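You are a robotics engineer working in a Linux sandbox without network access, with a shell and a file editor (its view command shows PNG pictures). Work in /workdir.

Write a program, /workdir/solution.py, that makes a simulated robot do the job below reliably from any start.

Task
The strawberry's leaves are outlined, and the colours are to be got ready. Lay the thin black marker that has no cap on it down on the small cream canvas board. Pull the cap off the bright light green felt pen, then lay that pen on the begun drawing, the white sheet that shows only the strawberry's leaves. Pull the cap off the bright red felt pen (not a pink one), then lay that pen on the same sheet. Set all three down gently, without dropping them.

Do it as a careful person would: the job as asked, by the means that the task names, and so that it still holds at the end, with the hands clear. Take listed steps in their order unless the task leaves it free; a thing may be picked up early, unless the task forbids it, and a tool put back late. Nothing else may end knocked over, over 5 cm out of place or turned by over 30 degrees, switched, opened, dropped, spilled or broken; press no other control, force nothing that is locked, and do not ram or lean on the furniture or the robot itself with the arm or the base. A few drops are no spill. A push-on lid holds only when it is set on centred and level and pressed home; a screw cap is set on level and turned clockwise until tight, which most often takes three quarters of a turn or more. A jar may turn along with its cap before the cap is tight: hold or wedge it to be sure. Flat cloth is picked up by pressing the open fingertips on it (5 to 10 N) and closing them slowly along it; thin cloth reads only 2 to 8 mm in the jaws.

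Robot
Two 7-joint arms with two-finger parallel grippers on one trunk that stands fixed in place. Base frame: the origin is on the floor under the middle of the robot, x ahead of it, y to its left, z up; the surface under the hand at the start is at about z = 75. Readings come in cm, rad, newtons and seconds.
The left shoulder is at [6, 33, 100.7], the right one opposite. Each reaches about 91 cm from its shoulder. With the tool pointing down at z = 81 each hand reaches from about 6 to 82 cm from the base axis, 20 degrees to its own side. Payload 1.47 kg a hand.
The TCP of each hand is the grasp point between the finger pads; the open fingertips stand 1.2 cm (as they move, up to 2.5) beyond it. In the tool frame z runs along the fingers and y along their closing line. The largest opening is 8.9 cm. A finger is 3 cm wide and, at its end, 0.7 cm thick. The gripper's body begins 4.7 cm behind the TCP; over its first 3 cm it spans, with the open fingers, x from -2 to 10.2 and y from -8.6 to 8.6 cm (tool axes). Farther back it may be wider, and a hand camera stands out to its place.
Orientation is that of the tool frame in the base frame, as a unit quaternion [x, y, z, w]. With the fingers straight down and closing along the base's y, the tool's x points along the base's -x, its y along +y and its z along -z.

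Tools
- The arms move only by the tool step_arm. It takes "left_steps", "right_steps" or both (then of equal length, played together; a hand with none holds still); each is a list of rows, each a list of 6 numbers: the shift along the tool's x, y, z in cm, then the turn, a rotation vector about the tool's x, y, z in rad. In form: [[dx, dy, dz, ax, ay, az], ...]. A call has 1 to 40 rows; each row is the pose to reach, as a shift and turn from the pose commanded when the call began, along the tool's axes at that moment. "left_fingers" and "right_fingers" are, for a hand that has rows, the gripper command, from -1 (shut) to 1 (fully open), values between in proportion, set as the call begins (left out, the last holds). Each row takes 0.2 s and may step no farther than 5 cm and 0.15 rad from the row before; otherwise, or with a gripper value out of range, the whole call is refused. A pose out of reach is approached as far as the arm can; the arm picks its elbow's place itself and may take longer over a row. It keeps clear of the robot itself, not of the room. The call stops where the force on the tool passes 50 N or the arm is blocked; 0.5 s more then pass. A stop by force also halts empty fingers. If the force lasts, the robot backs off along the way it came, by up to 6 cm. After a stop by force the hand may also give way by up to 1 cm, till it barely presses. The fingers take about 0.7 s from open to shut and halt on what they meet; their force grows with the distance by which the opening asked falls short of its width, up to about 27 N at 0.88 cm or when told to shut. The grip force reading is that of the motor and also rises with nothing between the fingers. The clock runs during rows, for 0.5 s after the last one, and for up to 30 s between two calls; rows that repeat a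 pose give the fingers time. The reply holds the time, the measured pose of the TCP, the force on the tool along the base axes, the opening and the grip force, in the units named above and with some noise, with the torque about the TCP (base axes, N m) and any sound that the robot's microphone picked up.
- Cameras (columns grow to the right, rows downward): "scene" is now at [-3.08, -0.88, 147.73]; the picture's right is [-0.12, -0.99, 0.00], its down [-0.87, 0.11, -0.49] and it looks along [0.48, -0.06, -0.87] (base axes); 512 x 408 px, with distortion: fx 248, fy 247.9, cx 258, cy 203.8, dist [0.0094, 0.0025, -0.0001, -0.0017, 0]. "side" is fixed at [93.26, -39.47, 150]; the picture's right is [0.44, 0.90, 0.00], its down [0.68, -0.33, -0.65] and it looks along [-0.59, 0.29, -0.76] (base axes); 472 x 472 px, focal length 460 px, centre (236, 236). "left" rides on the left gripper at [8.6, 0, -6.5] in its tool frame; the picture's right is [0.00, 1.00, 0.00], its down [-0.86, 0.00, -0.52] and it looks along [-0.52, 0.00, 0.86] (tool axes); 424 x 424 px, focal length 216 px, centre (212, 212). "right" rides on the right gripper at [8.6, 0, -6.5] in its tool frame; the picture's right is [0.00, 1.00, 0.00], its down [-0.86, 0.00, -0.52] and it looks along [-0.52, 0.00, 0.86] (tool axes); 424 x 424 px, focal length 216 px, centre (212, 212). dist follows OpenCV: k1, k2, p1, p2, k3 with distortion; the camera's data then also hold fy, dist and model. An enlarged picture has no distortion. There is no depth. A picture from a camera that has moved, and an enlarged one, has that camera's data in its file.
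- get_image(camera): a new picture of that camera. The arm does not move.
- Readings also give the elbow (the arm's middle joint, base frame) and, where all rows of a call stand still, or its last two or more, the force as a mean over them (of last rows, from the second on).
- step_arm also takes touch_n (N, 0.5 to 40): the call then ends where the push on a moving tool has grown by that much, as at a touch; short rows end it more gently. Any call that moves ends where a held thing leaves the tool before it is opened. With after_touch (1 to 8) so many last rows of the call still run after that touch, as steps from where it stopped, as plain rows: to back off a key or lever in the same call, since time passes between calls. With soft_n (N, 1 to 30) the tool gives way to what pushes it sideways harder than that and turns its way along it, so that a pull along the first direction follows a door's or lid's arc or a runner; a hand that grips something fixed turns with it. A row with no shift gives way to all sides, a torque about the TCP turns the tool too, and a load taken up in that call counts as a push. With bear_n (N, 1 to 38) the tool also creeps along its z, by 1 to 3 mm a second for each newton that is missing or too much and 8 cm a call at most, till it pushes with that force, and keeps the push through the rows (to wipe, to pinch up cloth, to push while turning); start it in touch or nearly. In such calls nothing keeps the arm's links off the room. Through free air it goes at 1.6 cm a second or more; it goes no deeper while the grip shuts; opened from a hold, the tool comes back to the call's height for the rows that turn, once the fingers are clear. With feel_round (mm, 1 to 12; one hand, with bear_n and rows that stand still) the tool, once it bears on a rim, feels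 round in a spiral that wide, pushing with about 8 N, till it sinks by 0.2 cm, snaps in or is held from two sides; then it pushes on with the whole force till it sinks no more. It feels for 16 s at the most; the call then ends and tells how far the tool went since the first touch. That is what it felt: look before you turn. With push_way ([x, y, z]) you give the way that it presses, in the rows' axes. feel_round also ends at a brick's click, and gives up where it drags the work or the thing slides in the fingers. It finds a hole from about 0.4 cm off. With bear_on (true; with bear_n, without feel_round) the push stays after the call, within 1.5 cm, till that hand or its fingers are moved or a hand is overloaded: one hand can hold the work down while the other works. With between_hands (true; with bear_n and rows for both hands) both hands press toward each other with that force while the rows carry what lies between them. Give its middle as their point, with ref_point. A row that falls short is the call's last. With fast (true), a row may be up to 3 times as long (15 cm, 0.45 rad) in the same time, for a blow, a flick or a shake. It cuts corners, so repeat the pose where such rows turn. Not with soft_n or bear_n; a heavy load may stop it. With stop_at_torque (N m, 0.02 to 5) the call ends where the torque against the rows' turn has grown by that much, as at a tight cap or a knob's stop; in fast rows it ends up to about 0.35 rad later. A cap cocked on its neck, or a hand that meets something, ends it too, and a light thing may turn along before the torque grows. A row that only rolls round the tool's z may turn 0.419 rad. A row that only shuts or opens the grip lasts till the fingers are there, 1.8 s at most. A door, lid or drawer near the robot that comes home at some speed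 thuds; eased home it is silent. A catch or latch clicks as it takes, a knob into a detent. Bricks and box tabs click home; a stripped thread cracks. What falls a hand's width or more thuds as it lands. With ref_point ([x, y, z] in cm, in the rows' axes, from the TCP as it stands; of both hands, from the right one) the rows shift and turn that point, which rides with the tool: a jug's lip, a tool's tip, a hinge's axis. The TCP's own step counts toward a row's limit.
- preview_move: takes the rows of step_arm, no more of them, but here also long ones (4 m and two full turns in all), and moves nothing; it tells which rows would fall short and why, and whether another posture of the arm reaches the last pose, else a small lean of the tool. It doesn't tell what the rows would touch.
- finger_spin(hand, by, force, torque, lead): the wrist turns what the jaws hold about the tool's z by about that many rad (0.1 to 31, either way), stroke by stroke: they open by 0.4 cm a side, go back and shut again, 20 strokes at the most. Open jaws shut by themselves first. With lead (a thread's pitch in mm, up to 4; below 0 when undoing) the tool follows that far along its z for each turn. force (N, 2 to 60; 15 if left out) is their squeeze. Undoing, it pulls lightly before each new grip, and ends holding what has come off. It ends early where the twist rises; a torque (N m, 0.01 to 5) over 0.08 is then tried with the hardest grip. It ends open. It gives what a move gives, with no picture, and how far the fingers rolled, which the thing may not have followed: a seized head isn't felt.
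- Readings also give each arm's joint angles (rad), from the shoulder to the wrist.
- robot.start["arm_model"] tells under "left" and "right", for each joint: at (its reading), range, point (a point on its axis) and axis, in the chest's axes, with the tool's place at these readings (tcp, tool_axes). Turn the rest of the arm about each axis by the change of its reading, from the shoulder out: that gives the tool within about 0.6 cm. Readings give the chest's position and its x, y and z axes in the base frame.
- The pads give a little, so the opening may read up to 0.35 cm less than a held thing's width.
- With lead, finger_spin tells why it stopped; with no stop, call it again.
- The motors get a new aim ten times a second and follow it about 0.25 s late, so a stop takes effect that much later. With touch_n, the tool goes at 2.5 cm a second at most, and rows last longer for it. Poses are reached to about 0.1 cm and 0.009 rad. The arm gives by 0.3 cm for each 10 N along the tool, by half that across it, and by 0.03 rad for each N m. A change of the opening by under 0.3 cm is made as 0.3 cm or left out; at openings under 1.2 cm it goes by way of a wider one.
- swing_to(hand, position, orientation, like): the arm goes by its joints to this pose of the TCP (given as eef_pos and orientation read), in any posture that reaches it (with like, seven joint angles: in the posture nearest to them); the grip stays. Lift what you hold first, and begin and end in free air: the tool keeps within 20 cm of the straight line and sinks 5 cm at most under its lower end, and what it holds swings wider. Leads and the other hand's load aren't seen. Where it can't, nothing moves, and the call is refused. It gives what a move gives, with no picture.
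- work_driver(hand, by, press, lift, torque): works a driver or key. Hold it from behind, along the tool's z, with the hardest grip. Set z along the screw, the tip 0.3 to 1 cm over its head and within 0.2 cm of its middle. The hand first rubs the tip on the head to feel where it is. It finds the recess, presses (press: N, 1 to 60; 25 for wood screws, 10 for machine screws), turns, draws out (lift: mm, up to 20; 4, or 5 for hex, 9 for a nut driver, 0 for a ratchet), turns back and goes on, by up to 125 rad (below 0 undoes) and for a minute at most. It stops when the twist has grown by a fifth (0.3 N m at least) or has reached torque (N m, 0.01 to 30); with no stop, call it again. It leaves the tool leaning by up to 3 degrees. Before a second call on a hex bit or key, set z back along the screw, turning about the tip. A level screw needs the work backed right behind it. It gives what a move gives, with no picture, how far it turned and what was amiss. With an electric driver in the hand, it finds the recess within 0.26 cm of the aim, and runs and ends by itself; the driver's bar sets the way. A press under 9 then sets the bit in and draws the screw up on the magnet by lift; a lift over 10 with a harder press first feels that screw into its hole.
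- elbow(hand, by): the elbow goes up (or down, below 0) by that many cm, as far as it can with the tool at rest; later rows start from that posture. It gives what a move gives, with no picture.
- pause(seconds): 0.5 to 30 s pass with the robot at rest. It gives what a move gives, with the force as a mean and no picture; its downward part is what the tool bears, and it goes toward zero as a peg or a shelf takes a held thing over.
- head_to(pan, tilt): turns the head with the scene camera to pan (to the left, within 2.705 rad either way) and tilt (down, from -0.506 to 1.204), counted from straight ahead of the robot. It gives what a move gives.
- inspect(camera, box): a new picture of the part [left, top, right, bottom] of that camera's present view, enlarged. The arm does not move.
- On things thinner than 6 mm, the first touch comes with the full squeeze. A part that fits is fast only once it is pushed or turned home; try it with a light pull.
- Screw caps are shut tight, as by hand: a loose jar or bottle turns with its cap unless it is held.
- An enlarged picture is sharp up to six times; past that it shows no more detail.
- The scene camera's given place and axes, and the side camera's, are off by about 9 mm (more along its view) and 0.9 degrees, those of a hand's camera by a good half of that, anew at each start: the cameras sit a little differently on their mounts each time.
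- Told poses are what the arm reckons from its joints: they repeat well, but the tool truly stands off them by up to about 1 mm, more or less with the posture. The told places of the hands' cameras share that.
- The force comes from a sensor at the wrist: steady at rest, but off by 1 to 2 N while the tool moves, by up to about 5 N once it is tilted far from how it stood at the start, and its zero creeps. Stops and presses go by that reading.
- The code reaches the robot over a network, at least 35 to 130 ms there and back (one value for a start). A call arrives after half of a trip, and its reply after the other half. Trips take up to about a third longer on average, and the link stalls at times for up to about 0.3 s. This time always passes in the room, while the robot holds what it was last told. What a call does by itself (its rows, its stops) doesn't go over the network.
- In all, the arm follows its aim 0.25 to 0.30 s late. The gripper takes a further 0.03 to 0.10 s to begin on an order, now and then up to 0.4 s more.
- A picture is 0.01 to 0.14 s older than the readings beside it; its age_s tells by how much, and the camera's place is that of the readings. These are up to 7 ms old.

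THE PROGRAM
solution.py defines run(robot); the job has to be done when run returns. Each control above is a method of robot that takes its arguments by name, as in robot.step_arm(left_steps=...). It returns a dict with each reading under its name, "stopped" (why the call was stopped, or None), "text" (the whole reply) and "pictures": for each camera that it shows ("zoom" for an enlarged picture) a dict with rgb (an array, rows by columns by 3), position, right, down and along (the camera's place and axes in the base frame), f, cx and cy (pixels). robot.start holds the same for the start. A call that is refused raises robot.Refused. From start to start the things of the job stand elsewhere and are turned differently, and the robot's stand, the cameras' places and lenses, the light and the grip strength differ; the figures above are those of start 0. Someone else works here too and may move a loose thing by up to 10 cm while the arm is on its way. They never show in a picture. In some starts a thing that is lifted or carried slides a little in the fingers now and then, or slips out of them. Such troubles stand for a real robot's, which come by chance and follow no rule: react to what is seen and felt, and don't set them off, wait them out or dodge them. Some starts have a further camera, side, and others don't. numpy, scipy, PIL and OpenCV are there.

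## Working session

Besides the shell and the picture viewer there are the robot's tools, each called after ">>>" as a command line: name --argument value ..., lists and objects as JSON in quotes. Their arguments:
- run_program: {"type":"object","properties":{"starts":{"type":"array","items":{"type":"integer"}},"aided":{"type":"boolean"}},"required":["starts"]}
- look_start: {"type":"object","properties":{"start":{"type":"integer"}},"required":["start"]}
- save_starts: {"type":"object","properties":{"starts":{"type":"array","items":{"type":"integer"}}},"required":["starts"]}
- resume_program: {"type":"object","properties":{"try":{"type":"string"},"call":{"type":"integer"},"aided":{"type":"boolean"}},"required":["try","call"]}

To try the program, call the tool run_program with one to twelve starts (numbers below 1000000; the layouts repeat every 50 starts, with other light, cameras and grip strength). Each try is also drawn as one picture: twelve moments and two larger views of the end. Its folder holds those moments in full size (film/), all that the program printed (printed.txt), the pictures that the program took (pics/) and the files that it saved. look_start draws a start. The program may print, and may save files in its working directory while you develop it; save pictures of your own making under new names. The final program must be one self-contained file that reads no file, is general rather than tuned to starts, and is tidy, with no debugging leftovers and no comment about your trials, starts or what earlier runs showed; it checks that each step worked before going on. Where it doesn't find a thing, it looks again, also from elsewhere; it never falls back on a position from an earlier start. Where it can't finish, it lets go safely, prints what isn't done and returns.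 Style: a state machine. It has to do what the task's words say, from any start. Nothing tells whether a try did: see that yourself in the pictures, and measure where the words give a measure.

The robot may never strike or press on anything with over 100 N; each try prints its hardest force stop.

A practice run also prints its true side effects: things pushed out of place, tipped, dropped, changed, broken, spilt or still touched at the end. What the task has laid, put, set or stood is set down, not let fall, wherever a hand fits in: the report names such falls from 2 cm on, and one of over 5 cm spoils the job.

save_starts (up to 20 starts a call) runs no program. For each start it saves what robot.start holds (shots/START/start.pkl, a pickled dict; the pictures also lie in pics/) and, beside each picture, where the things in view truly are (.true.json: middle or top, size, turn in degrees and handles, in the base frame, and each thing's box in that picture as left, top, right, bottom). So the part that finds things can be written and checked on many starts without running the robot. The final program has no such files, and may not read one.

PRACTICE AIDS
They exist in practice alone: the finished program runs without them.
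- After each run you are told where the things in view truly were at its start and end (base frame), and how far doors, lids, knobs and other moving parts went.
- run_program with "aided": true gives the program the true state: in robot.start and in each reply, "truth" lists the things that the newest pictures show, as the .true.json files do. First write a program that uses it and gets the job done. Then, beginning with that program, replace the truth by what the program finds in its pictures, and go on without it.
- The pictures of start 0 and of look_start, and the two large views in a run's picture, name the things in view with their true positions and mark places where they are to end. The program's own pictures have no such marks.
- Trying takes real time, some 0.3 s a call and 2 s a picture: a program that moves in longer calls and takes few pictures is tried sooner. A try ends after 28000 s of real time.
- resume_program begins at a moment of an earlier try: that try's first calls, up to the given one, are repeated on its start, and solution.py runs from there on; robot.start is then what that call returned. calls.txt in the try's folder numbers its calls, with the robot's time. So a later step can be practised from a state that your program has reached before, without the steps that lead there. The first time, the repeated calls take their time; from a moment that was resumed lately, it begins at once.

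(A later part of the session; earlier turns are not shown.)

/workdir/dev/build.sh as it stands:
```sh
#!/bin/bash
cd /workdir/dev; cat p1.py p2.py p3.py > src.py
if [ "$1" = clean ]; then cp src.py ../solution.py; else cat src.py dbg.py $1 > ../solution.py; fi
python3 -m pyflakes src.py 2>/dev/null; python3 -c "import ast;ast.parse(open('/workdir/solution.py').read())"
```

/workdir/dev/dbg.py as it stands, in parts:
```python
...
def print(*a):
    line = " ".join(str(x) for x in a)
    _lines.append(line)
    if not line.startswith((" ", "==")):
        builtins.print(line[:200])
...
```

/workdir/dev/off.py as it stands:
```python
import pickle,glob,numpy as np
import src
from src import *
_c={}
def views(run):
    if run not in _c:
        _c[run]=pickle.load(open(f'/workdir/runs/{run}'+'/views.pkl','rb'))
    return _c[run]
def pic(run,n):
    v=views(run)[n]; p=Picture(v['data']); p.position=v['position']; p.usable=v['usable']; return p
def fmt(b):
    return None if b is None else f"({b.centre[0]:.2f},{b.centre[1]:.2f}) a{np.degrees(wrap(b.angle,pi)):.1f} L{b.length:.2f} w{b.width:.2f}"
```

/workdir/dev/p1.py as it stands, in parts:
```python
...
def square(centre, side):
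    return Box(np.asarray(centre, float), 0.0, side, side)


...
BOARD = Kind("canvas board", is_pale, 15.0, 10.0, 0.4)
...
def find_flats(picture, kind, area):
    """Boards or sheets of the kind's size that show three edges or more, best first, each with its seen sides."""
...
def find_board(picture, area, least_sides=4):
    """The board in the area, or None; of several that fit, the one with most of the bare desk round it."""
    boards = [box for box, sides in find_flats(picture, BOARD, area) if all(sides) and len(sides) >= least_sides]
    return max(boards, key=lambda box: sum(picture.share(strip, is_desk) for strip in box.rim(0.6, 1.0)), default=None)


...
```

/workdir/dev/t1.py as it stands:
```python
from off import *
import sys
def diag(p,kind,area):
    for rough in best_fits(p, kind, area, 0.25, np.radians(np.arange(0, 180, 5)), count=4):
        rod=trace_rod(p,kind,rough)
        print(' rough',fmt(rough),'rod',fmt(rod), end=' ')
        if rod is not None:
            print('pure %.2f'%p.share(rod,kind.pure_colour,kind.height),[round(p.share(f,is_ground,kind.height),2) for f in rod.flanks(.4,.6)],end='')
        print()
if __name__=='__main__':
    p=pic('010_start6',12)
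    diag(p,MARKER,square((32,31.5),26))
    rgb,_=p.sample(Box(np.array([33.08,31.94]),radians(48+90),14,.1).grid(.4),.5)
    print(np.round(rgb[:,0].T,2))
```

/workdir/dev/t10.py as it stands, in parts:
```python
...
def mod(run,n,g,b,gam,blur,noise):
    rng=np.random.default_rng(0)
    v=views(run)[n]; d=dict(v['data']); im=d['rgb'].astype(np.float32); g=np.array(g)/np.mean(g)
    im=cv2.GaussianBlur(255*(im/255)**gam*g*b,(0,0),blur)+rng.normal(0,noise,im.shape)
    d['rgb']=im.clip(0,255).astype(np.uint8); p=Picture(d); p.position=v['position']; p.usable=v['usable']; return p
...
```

```bash
cd /workdir/dev && grep "pic11 flats\|pic27 flats" ../runs/013_start568/log.txt | cut -c1-200; grep "pic18 flats" ../runs/013_start460/log.txt | cut -c1-200; cat > t13.py <<'E'
from t10 import *
for run,n,c,m in [('013_start568',11,(32.5,29.3),([.86,1,1.06],.71,1.09,.3,1)),('013_start460',18,(28.9,26.4),([.87,1,.9],1.02,.91,.2,3)),('013_start568',27,(32.5,29.3),([1.06,1,1.15],1.04,.92,.9,2))]:
    p=mod(run,n,*m); print(run,n,[(fmt(b),s) for b,s in find_flats(p,BOARD,square(c,26))], fmt(find_board(p,square(c,26))))
E
python3 t13.py
```

```text
  pic11 flats canvas board [('(22.81,24.05) a84.0 L', [True, True, True, False]), ('(33.70,29.14) a35.0 L', [True, True, True, True])]
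  pic27 flats canvas board [('(22.28,23.27) a84.0 L', [True, True, True, False]), ('(33.24,28.49) a35.0 L', [True, True, True, True])]
  pic18 flats canvas board [('(28.80,25.81) a-81.0 ', [True, True, True])]
  pic18 flats begun drawing [('(62.47,-7.50) a89.0 L', [True, True, True, True])]
013_start568 11 [('(33.69,29.12) a35.0 L15.00 w10.00', [True, True, True, True])] (33.69,29.12) a35.0 L15.00 w10.00
013_start460 18 [('(28.79,25.83) a-81.0 L15.00 w10.00', [True, True, True])] None
013_start568 27 [('(33.29,28.42) a35.0 L15.00 w10.00', [True, True, True, True])] (33.29,28.42) a35.0 L15.00 w10.00
```

```bash
cd /workdir/dev && ./build.sh
```

```text
(no output)
```

>>> run_program --starts '[1000,2156,3209,4321,5415,6519,7629,8725]'

```text
start 1000: the program ran to its end; ended at 208 s after 106 calls; force stops 0; side effects: none; picture: runs/017_start1000/film.png
truly, at the start (base frame, cm): fine marker middle [70.4, -17.6, 75.5], turned 142.0 degrees; canvas board middle [32.7, 6.8, 75.2], turned 68.0 degrees; lime felt pen middle [41.1, -12.0, 75.6], turned -90.0 degrees; begun strawberry drawing middle [67.1, -12.6, 75.0], its own corners [[57.0, 2.5, 75.0], [56.3, -27.1, 75.0], [77.2, -27.7, 75.0], [78.0, 2.0, 75.0]], 100% lying open; felt pen middle [41.1, -22.0, 75.6], turned -90.0 degrees; felt pen cap middle [35.3, -22.0, 75.6], turned -90.0 degrees; felt pen middle [62.1, 10.5, 75.6], turned -3.0 degrees; strawberry colouring page middle [63.5, -52.5, 75.0], its own corners [[52.5, -38.0, 75.0], [53.5, -67.7, 75.0], [74.5, -67.0, 75.0], [73.5, -37.3, 75.0]], 100% lying open; felt pen cap middle [61.8, 4.7, 75.6], turned -3.0 degrees; forest felt pen middle [66.2, 10.3, 75.6], turned -4.0 degrees; forest felt pen cap middle [65.8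, 4.6, 75.6], turned -4.0 degrees; sky felt pen middle [67.6, 10.5, 75.6], turned -4.0 degrees; sky felt pen cap middle [67.2, 4.8, 75.6], turned -4.0 degrees; navy felt pen middle [69.0, 10.5, 75.6], turned 86.0 degrees; navy felt pen cap middle [68.5, 4.7, 75.6], turned 86.0 degrees; lime felt pen cap middle [35.3, -12.0, 75.6], turned -90.0 degrees
truly, at the end (base frame, cm): fine marker middle [32.8, 6.7, 75.9], turned 158.0 degrees; canvas board middle [32.7, 6.8, 75.2], turned 68.0 degrees; lime felt pen middle [67.0, -12.8, 75.7], turned -1.0 degrees; begun strawberry drawing middle [67.1, -12.6, 75.0], its own corners [[57.0, 2.5, 75.0], [56.3, -27.1, 75.0], [77.2, -27.7, 75.0], [78.0, 2.0, 75.0]], 100% lying open; felt pen middle [61.8, -12.8, 75.7], turned -1.0 degrees; strawberry colouring page middle [63.5, -52.5, 75.0], its own corners [[52.5, -38.0, 75.0], [53.5, -67.7, 75.0], [74.5, -67.0, 75.0], [73.5, -37.3, 75.0]], 100% lying open; pencil sketch of cherries middle [63.5, 48.5, 75.0], its own corners [[52.5, 55.1, 75.0], [53.5, 40.4, 75.0], [74.5, 41.9, 75.0], [73.5, 56.6, 75.0]], 100% lying open; felt pen cap middle [35.3, -22.2, 75.6], turned -90.0 degrees; ruler middle [69.0, 63.5, 75.1], turned -2.0 degrees
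truly, parts that move: left table drawer slides from 0 (shut) to 320 (open) mm: 0 at the start, 0 to 0 on the way, 0 at the end
Done: the marker lies on the board and both uncapped pens lie on the drawing.
head [ 0.02 -1.42] eye [[-0.25, 0.34, 0.69], [-0.4, -0.18, -0.19]]

start 2156: the program ran to its end; ended at 219 s after 119 calls; force stops 0; side effects: none; picture: runs/017_start2156/film.png
truly, at the start (base frame, cm): fine marker middle [65.4, -12.6, 75.5], turned 142.0 degrees; canvas board middle [31.7, 31.3, 75.2], turned -131.0 degrees; lime felt pen middle [36.0, -7.0, 75.6], turned -90.0 degrees; begun strawberry drawing middle [62.1, -7.6, 75.0], its own corners [[52.0, 7.5, 75.0], [51.2, -22.2, 75.0], [72.2, -22.7, 75.0], [73.0, 7.0, 75.0]], 100% lying open; felt pen middle [36.0, -17.0, 75.6], turned -90.0 degrees; felt pen middle [57.1, 15.5, 75.6], turned -3.0 degrees; forest felt pen middle [61.2, 15.3, 75.6], turned -4.0 degrees; sky felt pen middle [62.6, 15.5, 75.6], turned -4.0 degrees; navy felt pen middle [64.0, 15.5, 75.6], turned 86.0 degrees; felt pen middle [65.5, 15.5, 75.6], turned -4.0 degrees; magenta felt pen cap middle [68.6, 20.2, 75.6], turned -5.0 degrees; salmon felt pen middle [69.6, 15.2, 75.6], turned -5.0 degrees; felt pen cap middle [56.8, 9.7, 75.6], turned -3.0 degrees; magenta felt pen middle [68.1, 14.5, 75.6], turned -5.0 degrees; forest felt pen cap middle [60.8, 9.6, 75.6], turned -4.0 degrees; sky felt pen cap middle [62.2, 9.8, 75.6], turned -4.0 degrees
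truly, at the end (base frame, cm): fine marker middle [32.0, 31.1, 75.9], turned 139.0 degrees; canvas board middle [31.7, 31.3, 75.2], turned -131.0 degrees; lime felt pen middle [62.2, -7.7, 75.7], turned -3.0 degrees; begun strawberry drawing middle [61.8, -7.2, 75.0], its own corners [[52.0, 8.1, 75.0], [50.7, -21.6, 75.0], [71.7, -22.5, 75.0], [73.0, 7.2, 75.0]], 100% lying open; felt pen middle [57.6, -7.7, 75.7], turned -3.0 degrees; pencil sketch of cherries middle [58.5, 53.5, 75.0], its own corners [[47.5, 60.1, 75.0], [48.6, 45.4, 75.0], [69.5, 46.8, 75.0], [68.5, 61.6, 75.0]], 100% lying open; strawberry colouring page middle [58.5, -47.5, 75.0], its own corners [[47.5, -33.0, 75.0], [48.5, -62.7, 75.0], [69.5, -62.0, 75.0], [68.5, -32.3, 75.0]], 100% lying open; ruler middle [64.0, 68.5, 75.1], turned -2.0 degrees; dot-to-dot sheet middle [58.0, 35.0, 75.0], its own corners [[47.9, 42.9, 75.0], [47.1, 28.2, 75.0], [68.1, 27.0, 75.0], [68.9, 41.8, 75.0]], 100% lying open; paint dish middle [66.5, -75.0, 77.3], turned -90.0 degrees
Done: the marker lies on the board and both uncapped pens lie on the drawing.
head [ 0.07 -0.75] eye [[-0.18, -0.33, 0.95], [-0.68, -0.15, 1.06]]

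start 3209: the program ran to its end; ended at 213 s after 107 calls; force stops 0; side effects: none; picture: runs/017_start3209/film.png
truly, at the start (base frame, cm): fine marker middle [65.4, -17.6, 75.5], turned 142.0 degrees; canvas board middle [42.1, 4.2, 75.2], turned -86.0 degrees; lime felt pen middle [36.0, -12.0, 75.6], turned -90.0 degrees; begun strawberry drawing middle [62.1, -12.6, 75.0], its own corners [[52.0, 2.5, 75.0], [51.2, -27.2, 75.0], [72.2, -27.7, 75.0], [73.0, 2.0, 75.0]], 100% lying open; felt pen middle [36.0, -22.0, 75.6], turned -90.0 degrees; felt pen cap middle [56.8, 4.7, 75.6], turned -3.0 degrees; felt pen middle [57.1, 10.5, 75.6], turned -3.0 degrees; forest felt pen cap middle [60.8, 4.6, 75.6], turned -4.0 degrees; sky felt pen cap middle [62.2, 4.8, 75.6], turned -4.0 degrees; forest felt pen middle [61.2, 10.3, 75.6], turned -4.0 degrees; navy felt pen cap middle [63.5, 4.7, 75.6], turned 86.0 degrees; sky felt pen middle [62.6, 10.5, 75.6], turned -4.0 degrees; navy felt pen middle [64.0, 10.5, 75.6], turned 86.0 degrees; felt pen cap middle [65.1, 4.7, 75.6], turned -4.0 degrees; felt pen cap middle [30.3, -22.0, 75.6], turned -90.0 degrees; felt pen middle [65.5, 10.5, 75.6], turned -4.0 degrees
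truly, at the end (base frame, cm): fine marker middle [42.5, 4.2, 75.9], turned -176.0 degrees; canvas board middle [42.1, 4.2, 75.2], turned -86.0 degrees; lime felt pen middle [61.8, -13.2, 75.7], turned -2.0 degrees; begun strawberry drawing middle [62.1, -12.6, 75.0], its own corners [[52.0, 2.5, 75.0], [51.2, -27.2, 75.0], [72.2, -27.7, 75.0], [73.0, 2.0, 75.0]], 100% lying open; felt pen middle [57.0, -13.3, 75.7], turned -2.0 degrees; strawberry colouring page middle [58.5, -52.5, 75.0], its own corners [[47.5, -38.0, 75.0], [48.5, -67.7, 75.0], [69.5, -67.0, 75.0], [68.5, -37.3, 75.0]], 100% lying open; pencil sketch of cherries middle [58.5, 48.5, 75.0], its own corners [[47.5, 55.1, 75.0], [48.5, 40.4, 75.0], [69.5, 41.8, 75.0], [68.5, 56.6, 75.0]], 100% lying open; ruler middle [64.0, 63.5, 75.1], turned -2.0 degrees; felt pen cap middle [30.3, -22.0, 75.6], turned -90.0 degrees; dot-to-dot sheet middle [58.0, 30.0, 75.0], its own corners [[47.9, 37.9, 75.0], [47.1, 23.2, 75.0], [68.1, 22.0, 75.0], [68.9, 36.8, 75.0]], 100% lying open; paint dish middle [66.5, -80.0, 77.3], turned -90.0 degrees
Done: the marker lies on the board and both uncapped pens lie on the drawing.
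head [ 1.81 -0.49] eye [[-0.5, -0.01, 1.02], [0.18, -0.09, 0.14]]

start 4321: the program ran to its end; ended at 244 s after 136 calls; force stops 0; side effects: none; picture: runs/017_start4321/film.png
truly, at the start (base frame, cm): fine marker middle [65.4, -7.6, 75.5], turned 142.0 degrees; canvas board middle [38.1, 44.8, 75.2], turned 8.0 degrees; lime felt pen middle [36.0, -2.0, 75.6], turned -90.0 degrees; begun strawberry drawing middle [62.1, -2.6, 75.0], its own corners [[52.0, 12.5, 75.0], [51.2, -17.2, 75.0], [72.2, -17.7, 75.0], [73.0, 12.0, 75.0]], 100% lying open; felt pen middle [36.0, -12.0, 75.6], turned -90.0 degrees; dot-to-dot sheet middle [58.0, 40.0, 75.0], its own corners [[47.9, 47.9, 75.0], [47.1, 33.2, 75.0], [68.1, 32.0, 75.0], [68.9, 46.8, 75.0]], 100% lying open; felt pen middle [57.1, 20.5, 75.6], turned -3.0 degrees; forest felt pen middle [61.2, 20.3, 75.6], turned -4.0 degrees; sky felt pen middle [62.6, 20.5, 75.6], turned -4.0 degrees; navy felt pen middle [64.0, 20.5, 75.6], turned 86.0 degrees; magenta felt pen cap middle [68.6, 25.2, 75.6], turned -5.0 degrees; felt pen middle [65.5, 20.5, 75.6], turned -4.0 degrees; felt pen cap middle [30.3, -12.0, 75.6], turned -90.0 degrees; fine marker cap middle [70.8, -24.2, 75.7], turned 70.0 degrees; eraser middle [74.5, 34.5, 75.6], turned -65.0 degrees; felt pen cap middle [56.8, 14.7, 75.6], turned -3.0 degrees
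truly, at the end (base frame, cm): fine marker middle [38.1, 44.9, 75.9], turned 98.0 degrees; canvas board middle [38.1, 44.8, 75.2], turned 8.0 degrees; lime felt pen middle [61.7, -3.2, 75.7], turned -1.0 degrees; begun strawberry drawing middle [62.1, -2.6, 75.0], its own corners [[52.0, 12.5, 75.0], [51.3, -17.2, 75.0], [72.2, -17.7, 75.0], [73.0, 12.0, 75.0]], 100% lying open; felt pen middle [56.7, -3.2, 75.7], turned -1.0 degrees; pencil sketch of cherries middle [58.5, 58.5, 75.0], its own corners [[47.5, 65.1, 75.0], [48.6, 50.4, 75.0], [69.5, 51.8, 75.0], [68.5, 66.6, 75.0]], 100% lying open; strawberry colouring page middle [58.5, -42.5, 75.0], its own corners [[47.5, -28.0, 75.0], [48.5, -57.7, 75.0], [69.5, -57.0, 75.0], [68.5, -27.3, 75.0]], 100% lying open; dot-to-dot sheet middle [58.0, 40.0, 75.0], its own corners [[47.9, 47.9, 75.0], [47.1, 33.2, 75.0], [68.1, 32.0, 75.0], [68.9, 46.8, 75.0]], 100% lying open; ruler middle [64.0, 73.5, 75.1], turned -2.0 degrees; paint dish middle [66.5, -70.0, 77.3], turned -90.0 degrees; pencil middle [71.9, 50.7, 75.4], turned 4.0 degrees
Done: the marker lies on the board and both uncapped pens lie on the drawing.
head [ 1.23 -0.35] eye [[-0.09, -0.1, 0.37], [-0.74, 0.16, 0.62]]

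start 5415: the program ran to its end; ended at 215 s after 118 calls; force stops 0; side effects: none; picture: runs/017_start5415/film.png
truly, at the start (base frame, cm): fine marker middle [65.4, -7.6, 75.5], turned 142.0 degrees; canvas board middle [28.6, 28.5, 75.2], turned 52.0 degrees; lime felt pen middle [36.0, -2.0, 75.6], turned -90.0 degrees; begun strawberry drawing middle [62.1, -2.6, 75.0], its own corners [[52.0, 12.5, 75.0], [51.2, -17.2, 75.0], [72.2, -17.7, 75.0], [73.0, 12.0, 75.0]], 100% lying open; felt pen middle [36.0, -12.0, 75.6], turned -90.0 degrees; fine marker cap middle [70.8, -24.2, 75.7], turned 70.0 degrees; strawberry colouring page middle [58.5, -42.5, 75.0], its own corners [[47.5, -28.0, 75.0], [48.5, -57.7, 75.0], [69.5, -57.0, 75.0], [68.5, -27.3, 75.0]], 100% lying open; ink pad middle [78.9, -29.0, 75.6], turned -90.0 degrees; felt pen middle [57.1, 20.5, 75.6], turned -3.0 degrees; felt pen cap middle [56.8, 14.7, 75.6], turned -3.0 degrees; felt pen cap middle [30.3, -12.0, 75.6], turned -90.0 degrees; forest felt pen middle [61.2, 20.3, 75.6], turned -4.0 degrees; forest felt pen cap middle [60.8, 14.6, 75.6], turned -4.0 degrees; ink pad lid middle [86.3, -29.0, 75.3], turned to 180.0 degrees (shut 0.0, open 180.0); sky felt pen middle [62.6, 20.5, 75.6], turned -4.0 degrees; sky felt pen cap middle [62.2, 14.8, 75.6], turned -4.0 degrees
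truly, at the end (base frame, cm): fine marker middle [28.4, 28.5, 75.9], turned 141.0 degrees; canvas board middle [28.6, 28.5, 75.2], turned 52.0 degrees; lime felt pen middle [61.9, -2.5, 75.7], turned 0.0 degrees; begun strawberry drawing middle [62.1, -2.6, 75.0], its own corners [[52.0, 12.5, 75.0], [51.2, -17.2, 75.0], [72.2, -17.7, 75.0], [73.0, 12.0, 75.0]], 100% lying open; felt pen middle [56.7, -2.6, 75.7], turned 0.0 degrees; pencil sketch of cherries middle [58.5, 58.5, 75.0], its own corners [[47.5, 65.1, 75.0], [48.6, 50.4, 75.0], [69.5, 51.8, 75.0], [68.5, 66.6, 75.0]], 100% lying open; strawberry colouring page middle [58.5, -42.5, 75.0], its own corners [[47.5, -28.0, 75.0], [48.5, -57.7, 75.0], [69.5, -57.0, 75.0], [68.5, -27.3, 75.0]], 100% lying open; dot-to-dot sheet middle [58.0, 40.0, 75.0], its own corners [[47.9, 47.9, 75.0], [47.1, 33.2, 75.0], [68.1, 32.0, 75.0], [68.9, 46.8, 75.0]], 100% lying open; ruler middle [64.0, 73.5, 75.1], turned -2.0 degrees; paint dish middle [66.5, -70.0, 77.3], turned -90.0 degrees; pencil middle [71.9, 50.7, 75.4], turned 4.0 degrees
truly, parts that move: ink pad lid turns from 0 (shut) to 180 (open) degrees: 180 at the start, 180 to 180 on the way, 180 at the end
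Done: the marker lies on the board and both uncapped pens lie on the drawing.
head [0.36 0.3 ] eye [[-0.3, -0.06, 0.32], [0.18, 0.17, -0.3]]

start 6519: the program ran to its end; ended at 225 s after 122 calls; force stops 0; side effects: none; picture: runs/017_start6519/film.png
truly, at the start (base frame, cm): fine marker middle [65.4, -17.6, 75.5], turned 142.0 degrees; canvas board middle [28.7, 30.6, 75.2], turned -169.0 degrees; lime felt pen middle [36.0, -12.0, 75.6], turned -90.0 degrees; begun strawberry drawing middle [62.1, -12.6, 75.0], its own corners [[52.0, 2.5, 75.0], [51.2, -27.2, 75.0], [72.2, -27.7, 75.0], [73.0, 2.0, 75.0]], 100% lying open; felt pen middle [36.0, -22.0, 75.6], turned -90.0 degrees; felt pen middle [57.1, 10.5, 75.6], turned -3.0 degrees; felt pen cap middle [56.8, 4.7, 75.6], turned -3.0 degrees; felt pen cap middle [30.3, -22.0, 75.6], turned -90.0 degrees; forest felt pen middle [61.2, 10.3, 75.6], turned -4.0 degrees; sky felt pen middle [62.6, 10.5, 75.6], turned -4.0 degrees; forest felt pen cap middle [60.8, 4.6, 75.6], turned -4.0 degrees; navy felt pen middle [64.0, 10.5, 75.6], turned 86.0 degrees; sky felt pen cap middle [62.2, 4.8, 75.6], turned -4.0 degrees; navy felt pen cap middle [63.5, 4.7, 75.6], turned 86.0 degrees; felt pen middle [65.5, 10.5, 75.6], turned -4.0 degrees; felt pen cap middle [65.1, 4.7, 75.6], turned -4.0 degrees
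truly, at the end (base frame, cm): fine marker middle [28.7, 30.1, 75.9], turned 101.0 degrees; canvas board middle [28.7, 30.6, 75.2], turned -169.0 degrees; lime felt pen middle [61.5, -12.6, 75.7], turned -1.0 degrees; begun strawberry drawing middle [62.1, -12.6, 75.0], its own corners [[52.0, 2.6, 75.0], [51.2, -27.1, 75.0], [72.2, -27.7, 75.0], [73.0, 2.0, 75.0]], 100% lying open; felt pen middle [56.6, -12.9, 75.7], turned -1.0 degrees; strawberry colouring page middle [58.5, -52.5, 75.0], its own corners [[47.5, -38.0, 75.0], [48.5, -67.7, 75.0], [69.5, -67.0, 75.0], [68.5, -37.3, 75.0]], 100% lying open; pencil sketch of cherries middle [58.5, 48.5, 75.0], its own corners [[47.5, 55.1, 75.0], [48.5, 40.4, 75.0], [69.5, 41.8, 75.0], [68.5, 56.6, 75.0]], 100% lying open; ruler middle [64.0, 63.5, 75.1], turned -2.0 degrees; felt pen cap middle [30.3, -22.0, 75.6], turned -89.0 degrees; dot-to-dot sheet middle [58.0, 30.0, 75.0], its own corners [[47.9, 37.9, 75.0], [47.1, 23.2, 75.0], [68.1, 22.0, 75.0], [68.9, 36.8, 75.0]], 100% lying open; paint dish middle [66.5, -80.0, 77.3], turned -90.0 degrees
Done: the marker lies on the board and both uncapped pens lie on the drawing.
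head [1.76 0.09] eye [[0.57, 0.23, 0.28], [-0.05, -0.31, 0.13]]

start 7629: the program ran to its end; ended at 257 s after 136 calls; force stops 0; side effects: none; picture: runs/017_start7629/film.png
truly, at the start (base frame, cm): fine marker middle [65.4, -12.6, 75.5], turned 142.0 degrees; canvas board middle [28.2, 26.7, 75.2], turned -157.0 degrees; lime felt pen middle [36.0, -7.0, 75.6], turned -90.0 degrees; begun strawberry drawing middle [62.1, -7.6, 75.0], its own corners [[52.0, 7.5, 75.0], [51.2, -22.2, 75.0], [72.2, -22.7, 75.0], [73.0, 7.0, 75.0]], 100% lying open; felt pen middle [36.0, -17.0, 75.6], turned -90.0 degrees; felt pen cap middle [30.3, -17.0, 75.6], turned -90.0 degrees; felt pen middle [57.1, 15.5, 75.6], turned -3.0 degrees; felt pen cap middle [56.8, 9.7, 75.6], turned -3.0 degrees; lime felt pen cap middle [30.3, -7.0, 75.6], turned -90.0 degrees; forest felt pen middle [61.2, 15.3, 75.6], turned -4.0 degrees; forest felt pen cap middle [60.8, 9.6, 75.6], turned -4.0 degrees; sky felt pen middle [62.6, 15.5, 75.6], turned -4.0 degrees; sky felt pen cap middle [62.2, 9.8, 75.6], turned -4.0 degrees; navy felt pen cap middle [63.5, 9.7, 75.6], turned 86.0 degrees; navy felt pen middle [64.0, 15.5, 75.6], turned 86.0 degrees; felt pen cap middle [65.1, 9.7, 75.6], turned -4.0 degrees
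truly, at the end (base frame, cm): fine marker middle [28.4, 26.3, 75.9], turned 112.0 degrees; canvas board middle [28.2, 26.7, 75.2], turned -157.0 degrees; lime felt pen middle [60.7, -7.6, 75.7], turned -2.0 degrees; begun strawberry drawing middle [62.1, -7.4, 75.0], its own corners [[52.3, 7.9, 75.0], [51.0, -21.8, 75.0], [72.0, -22.7, 75.0], [73.3, 6.9, 75.0]], 100% lying open; felt pen middle [55.7, -7.7, 75.7], turned -2.0 degrees; pencil sketch of cherries middle [58.5, 53.5, 75.0], its own corners [[47.5, 60.1, 75.0], [48.6, 45.4, 75.0], [69.5, 46.8, 75.0], [68.5, 61.6, 75.0]], 100% lying open; strawberry colouring page middle [58.5, -47.5, 75.0], its own corners [[47.5, -33.0, 75.0], [48.5, -62.7, 75.0], [69.5, -62.0, 75.0], [68.5, -32.3, 75.0]], 100% lying open; ruler middle [64.0, 68.5, 75.1], turned -2.0 degrees; dot-to-dot sheet middle [58.0, 35.0, 75.0], its own corners [[47.9, 42.9, 75.0], [47.1, 28.2, 75.0], [68.1, 27.0, 75.0], [68.9, 41.8, 75.0]], 100% lying open; paint dish middle [66.5, -75.0, 77.3], turned -90.0 degrees
Done: the marker lies on the board and both uncapped pens lie on the drawing.
head [ 3.14 -0.88] eye [[-0.65, 0.32, 0.88], [-0.28, -0.1, -0.41]]

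start 8725: the program ran to its end; ended at 220 s after 110 calls; force stops 0; side effects: none; picture: runs/017_start8725/film.png
truly, at the start (base frame, cm): fine marker middle [65.4, -12.6, 75.5], turned 142.0 degrees; canvas board middle [34.7, 3.6, 75.2], turned -13.0 degrees; lime felt pen middle [36.0, -7.0, 75.6], turned -90.0 degrees; begun strawberry drawing middle [62.1, -7.6, 75.0], its own corners [[52.0, 7.5, 75.0], [51.2, -22.2, 75.0], [72.2, -22.7, 75.0], [73.0, 7.0, 75.0]], 100% lying open; felt pen middle [36.0, -17.0, 75.6], turned -90.0 degrees; felt pen middle [57.1, 15.5, 75.6], turned -3.0 degrees; felt pen cap middle [56.8, 9.7, 75.6], turned -3.0 degrees; felt pen cap middle [30.3, -17.0, 75.6], turned -90.0 degrees; forest felt pen middle [61.2, 15.3, 75.6], turned -4.0 degrees; forest felt pen cap middle [60.8, 9.6, 75.6], turned -4.0 degrees; sky felt pen middle [62.6, 15.5, 75.6], turned -4.0 degrees; sky felt pen cap middle [62.2, 9.8, 75.6], turned -4.0 degrees; navy felt pen middle [64.0, 15.5, 75.6], turned 86.0 degrees; navy felt pen cap middle [63.5, 9.7, 75.6], turned 86.0 degrees; felt pen middle [65.5, 15.5, 75.6], turned -4.0 degrees; felt pen cap middle [65.1, 9.7, 75.6], turned -4.0 degrees
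truly, at the end (base frame, cm): fine marker middle [34.6, 3.2, 75.9], turned 76.0 degrees; canvas board middle [34.7, 3.6, 75.2], turned -13.0 degrees; lime felt pen middle [62.3, -7.9, 75.7], turned -1.0 degrees; begun strawberry drawing middle [62.1, -7.6, 75.0], its own corners [[52.0, 7.5, 75.0], [51.2, -22.2, 75.0], [72.2, -22.7, 75.0], [73.0, 7.0, 75.0]], 100% lying open; felt pen middle [57.4, -7.7, 75.7], turned -1.0 degrees; pencil sketch of cherries middle [58.5, 53.5, 75.0], its own corners [[47.5, 60.1, 75.0], [48.6, 45.4, 75.0], [69.5, 46.8, 75.0], [68.5, 61.6, 75.0]], 100% lying open; strawberry colouring page middle [58.5, -47.5, 75.0], its own corners [[47.5, -33.0, 75.0], [48.5, -62.7, 75.0], [69.5, -62.0, 75.0], [68.5, -32.3, 75.0]], 100% lying open; ruler middle [64.0, 68.5, 75.1], turned -2.0 degrees; dot-to-dot sheet middle [58.0, 35.0, 75.0], its own corners [[47.9, 42.9, 75.0], [47.1, 28.2, 75.0], [68.1, 27.0, 75.0], [68.9, 41.8, 75.0]], 100% lying open; paint dish middle [66.5, -75.0, 77.3], turned -90.0 degrees
Done: the marker lies on the board and both uncapped pens lie on the drawing.
head [-1.74 -0.12] eye [[0.21, 0.47, 0.43], [-0.15, 0.39, 0.28]]
```

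```bash
cd /workdir/dev && for r in 017_start2156 017_start7629; do echo $r; grep "^==\|step_ r" ../runs/$r/log.txt | awk '/^== (pick_up|set_down)/{p=1} /^== (survey|carry)/{p=0} p' | cut -c1-88,130-260 | head -32; done;  for r in ../runs/017*; do echo "$(basename $r): $(grep '^==' $r/log.txt | grep -v 'survey\|make_plan' | awk '{printf "%s%s ", substr($2,1,3), toupper(substr($3,1,1))}')"; done
```

```text
017_start2156
== pick_up black marker
    20.1 step_ r n1 (66.37,-12.38) h9.05 y51 l-6 gap 3.28 F[-0.2, -0.4, 0.5] q[-0.5, 1.1
    22.4 step_ r n4 (65.46,-12.63) h2.03 y52 l-6 gap 3.28 F[-0.1, -0.3, 0.1] q[-0.5, 1.2
    25.4 step_ r n12 (65.41,-12.77) h0.15 y52 l-6 gap 3.28 F[-0.1, -0.2, 0.4] q[-0.5, 1.
    26.6 step_ r n1 (65.40,-12.77) h0.14 y52 l-6 gap 1.04 F[-0.2, 0.1, 0.5] q[-0.5, 1.2,
    27.9 step_ r n3 (65.34,-12.81) h3.03 y52 l-6 gap 1.04 F[-0.2, -0.4, 0.3] q[-0.5, 1.1
== set_down black marker
    35.1 step_ r n2 (31.61,31.29) h2.66 y49 l-6 gap 1.04 F[0.0, -0.2, -0.1] q[0.6, 1.2, 
    38.3 step_ r n13 (31.65,31.22) h0.62 y49 l-6 gap 1.04 F[-0.2, -0.3, 0.5] q[0.6, 1.3,
    39.3 step_ r n1 (31.65,31.22) h0.63 y49 l-6 gap 2.32 F[-0.2, -0.2, 0.5] q[0.6, 1.3, 
    40.8 step_ r n4 (31.65,31.22) h9.08 y49 l-6 gap 2.32 F[-0.3, -0.4, -0.1] q[0.6, 1.1,
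== pick_up green pen
   110.9 step_ r n1 (41.57,-7.14) h9.04 y1 l0 gap 3.57 F[-0.3, -0.2, -0.1] q[-0.8, 0.5, 
   112.3 step_ r n4 (41.88,-6.95) h2.04 y1 l0 gap 3.57 F[-0.5, 0.0, 0.1] q[-0.6, 0.6, 1.
   115.3 step_ r n12 (41.88,-7.11) h0.28 y1 l0 gap 3.57 F[-0.1, -0.1, 0.0] q[-0.5, 0.6, 
   116.5 step_ r n1 (41.87,-7.07) h0.22 y1 l0 gap 1.28 F[-0.4, 0.1, 0.3] q[-0.5, 0.6, 1.
   117.8 step_ r n3 (41.81,-7.07) h3.04 y1 l0 gap 1.28 F[-0.4, -0.1, -0.2] q[-0.6, 0.6, 
== set_down green pen
   122.7 step_ r n2 (62.29,-7.51) h2.28 y87 l0 gap 1.28 F[-0.2, 0.1, 0.0] q[-0.3, 1.1, 1
   125.9 step_ r n13 (62.23,-7.43) h0.46 y87 l-0 gap 1.28 F[-0.4, 0.1, -0.2] q[-0.3, 1.1
   127.0 step_ r n1 (62.23,-7.43) h0.46 y87 l-0 gap 2.55 F[-0.5, 0.0, -0.1] q[-0.3, 1.1,
   128.4 step_ r n4 (62.21,-7.37) h8.99 y87 l-0 gap 2.55 F[-0.2, 0.0, -0.3] q[-0.3, 1.0,
== pick_up red pen
   194.1 step_ r n1 (41.75,-17.01) h9.09 y0 l0 gap 3.57 F[-0.2, 0.0, -0.1] q[-1.3, 0.6, 
   195.5 step_ r n4 (41.91,-17.04) h2.01 y1 l0 gap 3.57 F[-0.2, 0.6, 0.0] q[-1.0, 0.6, 1
   198.6 step_ r n12 (42.00,-16.98) h0.26 y1 l0 gap 3.57 F[-0.2, 0.0, 0.1] q[-1.0, 0.6, 
   199.8 step_ r n1 (41.99,-16.97) h0.25 y1 l0 gap 1.28 F[-0.2, 0.0, 0.0] q[-1.0, 0.6, 1
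   201.0 step_ r n3 (41.98,-17.00) h3.01 y1 l0 gap 1.28 F[-0.2, -0.1, -0.1] q[-1.1, 0.6,
== set_down red pen
   206.1 step_ r n2 (57.60,-7.18) h2.33 y87 l-0 gap 1.28 F[-0.1, -0.2, -0.3] q[-0.4, 1.1
   209.3 step_ r n13 (57.63,-7.24) h0.47 y87 l-0 gap 1.28 F[-0.1, 0.0, 0.0] q[-0.4, 1.1,
   210.4 step_ r n1 (57.63,-7.24) h0.47 y87 l-0 gap 2.55 F[-0.2, 0.0, 0.1] q[-0.4, 1.1, 
017_start7629
== pick_up black marker
    29.6 step_ r n1 (65.48,-12.73) h9.12 y53 l-0 gap 3.29 F[-0.3, 0.1, 0.0] q[-0.4, 1.1,
    31.1 step_ r n4 (65.45,-12.53) h1.97 y52 l0 gap 3.29 F[-0.2, 0.2, 0.0] q[-0.4, 1.2, 
    34.2 step_ r n12 (65.56,-12.64) h0.30 y52 l0 gap 3.29 F[0.0, -0.1, 0.0] q[-0.4, 1.2,
    35.3 step_ r n1 (65.56,-12.64) h0.31 y52 l0 gap 0.99 F[0.0, 0.0, -0.1] q[-0.4, 1.2, 
    36.6 step_ r n3 (65.56,-12.75) h3.06 y52 l0 gap 0.99 F[-0.1, 0.4, -0.5] q[-0.4, 1.2,
== set_down black marker
    43.3 step_ r n2 (28.25,26.42) h2.71 y22 l-0 gap 0.99 F[0.0, 0.2, -0.3] q[0.5, 1.1, 1
    46.6 step_ r n13 (28.44,26.35) h0.89 y22 l-0 gap 0.99 F[-0.3, 0.5, -0.2] q[0.5, 1.1,
    47.7 step_ r n1 (28.45,26.34) h0.87 y22 l-0 gap 2.33 F[-0.3, 0.6, 0.0] q[0.5, 1.1, 1
    49.2 step_ r n4 (28.40,26.30) h9.06 y22 l-0 gap 2.33 F[0.0, 0.4, -0.4] q[0.5, 1.0, 1
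== pick_up green pen
   143.8 step_ r n1 (41.42,-7.21) h9.18 y0 l0 gap 3.6 F[0.1, -0.2, -0.8] q[-0.8, 0.6, 1.
   145.3 step_ r n4 (41.86,-7.09) h2.00 y0 l0 gap 3.6 F[-0.4, 0.2, 0.0] q[-0.6, 0.6, 1.2
   148.4 step_ r n12 (41.91,-7.21) h0.19 y0 l0 gap 3.6 F[0.1, 0.2, -0.4] q[-0.6, 0.7, 1.
   149.7 step_ r n1 (41.90,-7.20) h0.20 y0 l0 gap 1.27 F[0.2, 0.0, -0.3] q[-0.6, 0.7, 1.
   151.0 step_ r n3 (41.91,-7.24) h3.00 y0 l0 gap 1.27 F[0.2, -0.5, -0.9] q[-0.6, 0.6, 1
== set_down green pen
   156.3 step_ r n2 (60.68,-7.13) h2.28 y88 l-0 gap 1.27 F[0.1, 0.1, -0.5] q[-0.4, 1.1, 
   159.6 step_ r n13 (60.64,-7.14) h0.40 y88 l-0 gap 1.27 F[0.0, 0.2, -0.4] q[-0.4, 1.1,
   160.7 step_ r n1 (60.64,-7.14) h0.39 y88 l-0 gap 2.57 F[0.0, 0.1, -0.2] q[-0.4, 1.1, 
   162.2 step_ r n4 (60.63,-7.13) h9.05 y88 l-0 gap 2.57 F[-0.3, 0.0, -0.6] q[-0.4, 1.0,
== pick_up red pen
   230.6 step_ r n1 (41.59,-17.17) h9.04 y0 l-0 gap 3.56 F[-0.2, -0.1, -0.4] q[-1.3, 0.7
   232.1 step_ r n4 (42.01,-17.24) h2.04 y0 l-0 gap 3.56 F[-0.6, 0.5, -0.6] q[-1.0, 0.6,
   235.2 step_ r n12 (41.97,-17.22) h0.28 y0 l-0 gap 3.56 F[-0.2, 0.0, -0.5] q[-1.0, 0.6
   236.5 step_ r n1 (41.97,-17.22) h0.28 y0 l-0 gap 1.27 F[-0.2, 0.0, -0.4] q[-1.0, 0.6,
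   237.8 step_ r n3 (41.99,-17.22) h3.01 y1 l-0 gap 1.27 F[0.1, 0.1, -0.3] q[-1.1, 0.6, 
== set_down red pen
   243.0 step_ r n2 (55.76,-7.15) h2.37 y88 l-0 gap 1.27 F[-0.2, 0.6, -0.8] q[-0.5, 1.1,
   246.4 step_ r n13 (55.75,-7.11) h0.50 y88 l-0 gap 1.27 F[0.2, 0.2, -0.2] q[-0.5, 1.1,
   247.5 step_ r n1 (55.75,-7.12) h0.51 y88 l-0 gap 2.6 F[0.2, 0.2, -0.1] q[-0.5, 1.1, 1
017_start1000: appB picB carB setB appG uncG appG picG carG setG appR uncR appR picR carR setR recR 
017_start2156: appB picB carB setB appG uncG appG picG carG setG appR uncR appR picR carR setR recR 
017_start3209: appB picB carB setB appG uncG appG picG carG setG appR uncR appR picR carR setR recR 
017_start4321: appB picB carB setB appB picB carB setB appG uncG appG picG carG setG appR uncR appR picR carR setR recR 
017_start5415: appB picB carB setB appG uncG appG picG carG setG appR uncR appR picR carR setR recR 
017_start6519: appB appB picB carB setB appG uncG appG picG carG setG appR uncR appR picR carR setR recR 
017_start7629: appB appB picB carB setB appG uncG appG picG carG setG appR uncR appR picR carR setR recR 
017_start8725: appB appB picB carB setB appG uncG appG picG carG setG appR uncR appR picR carR setR recR 
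```

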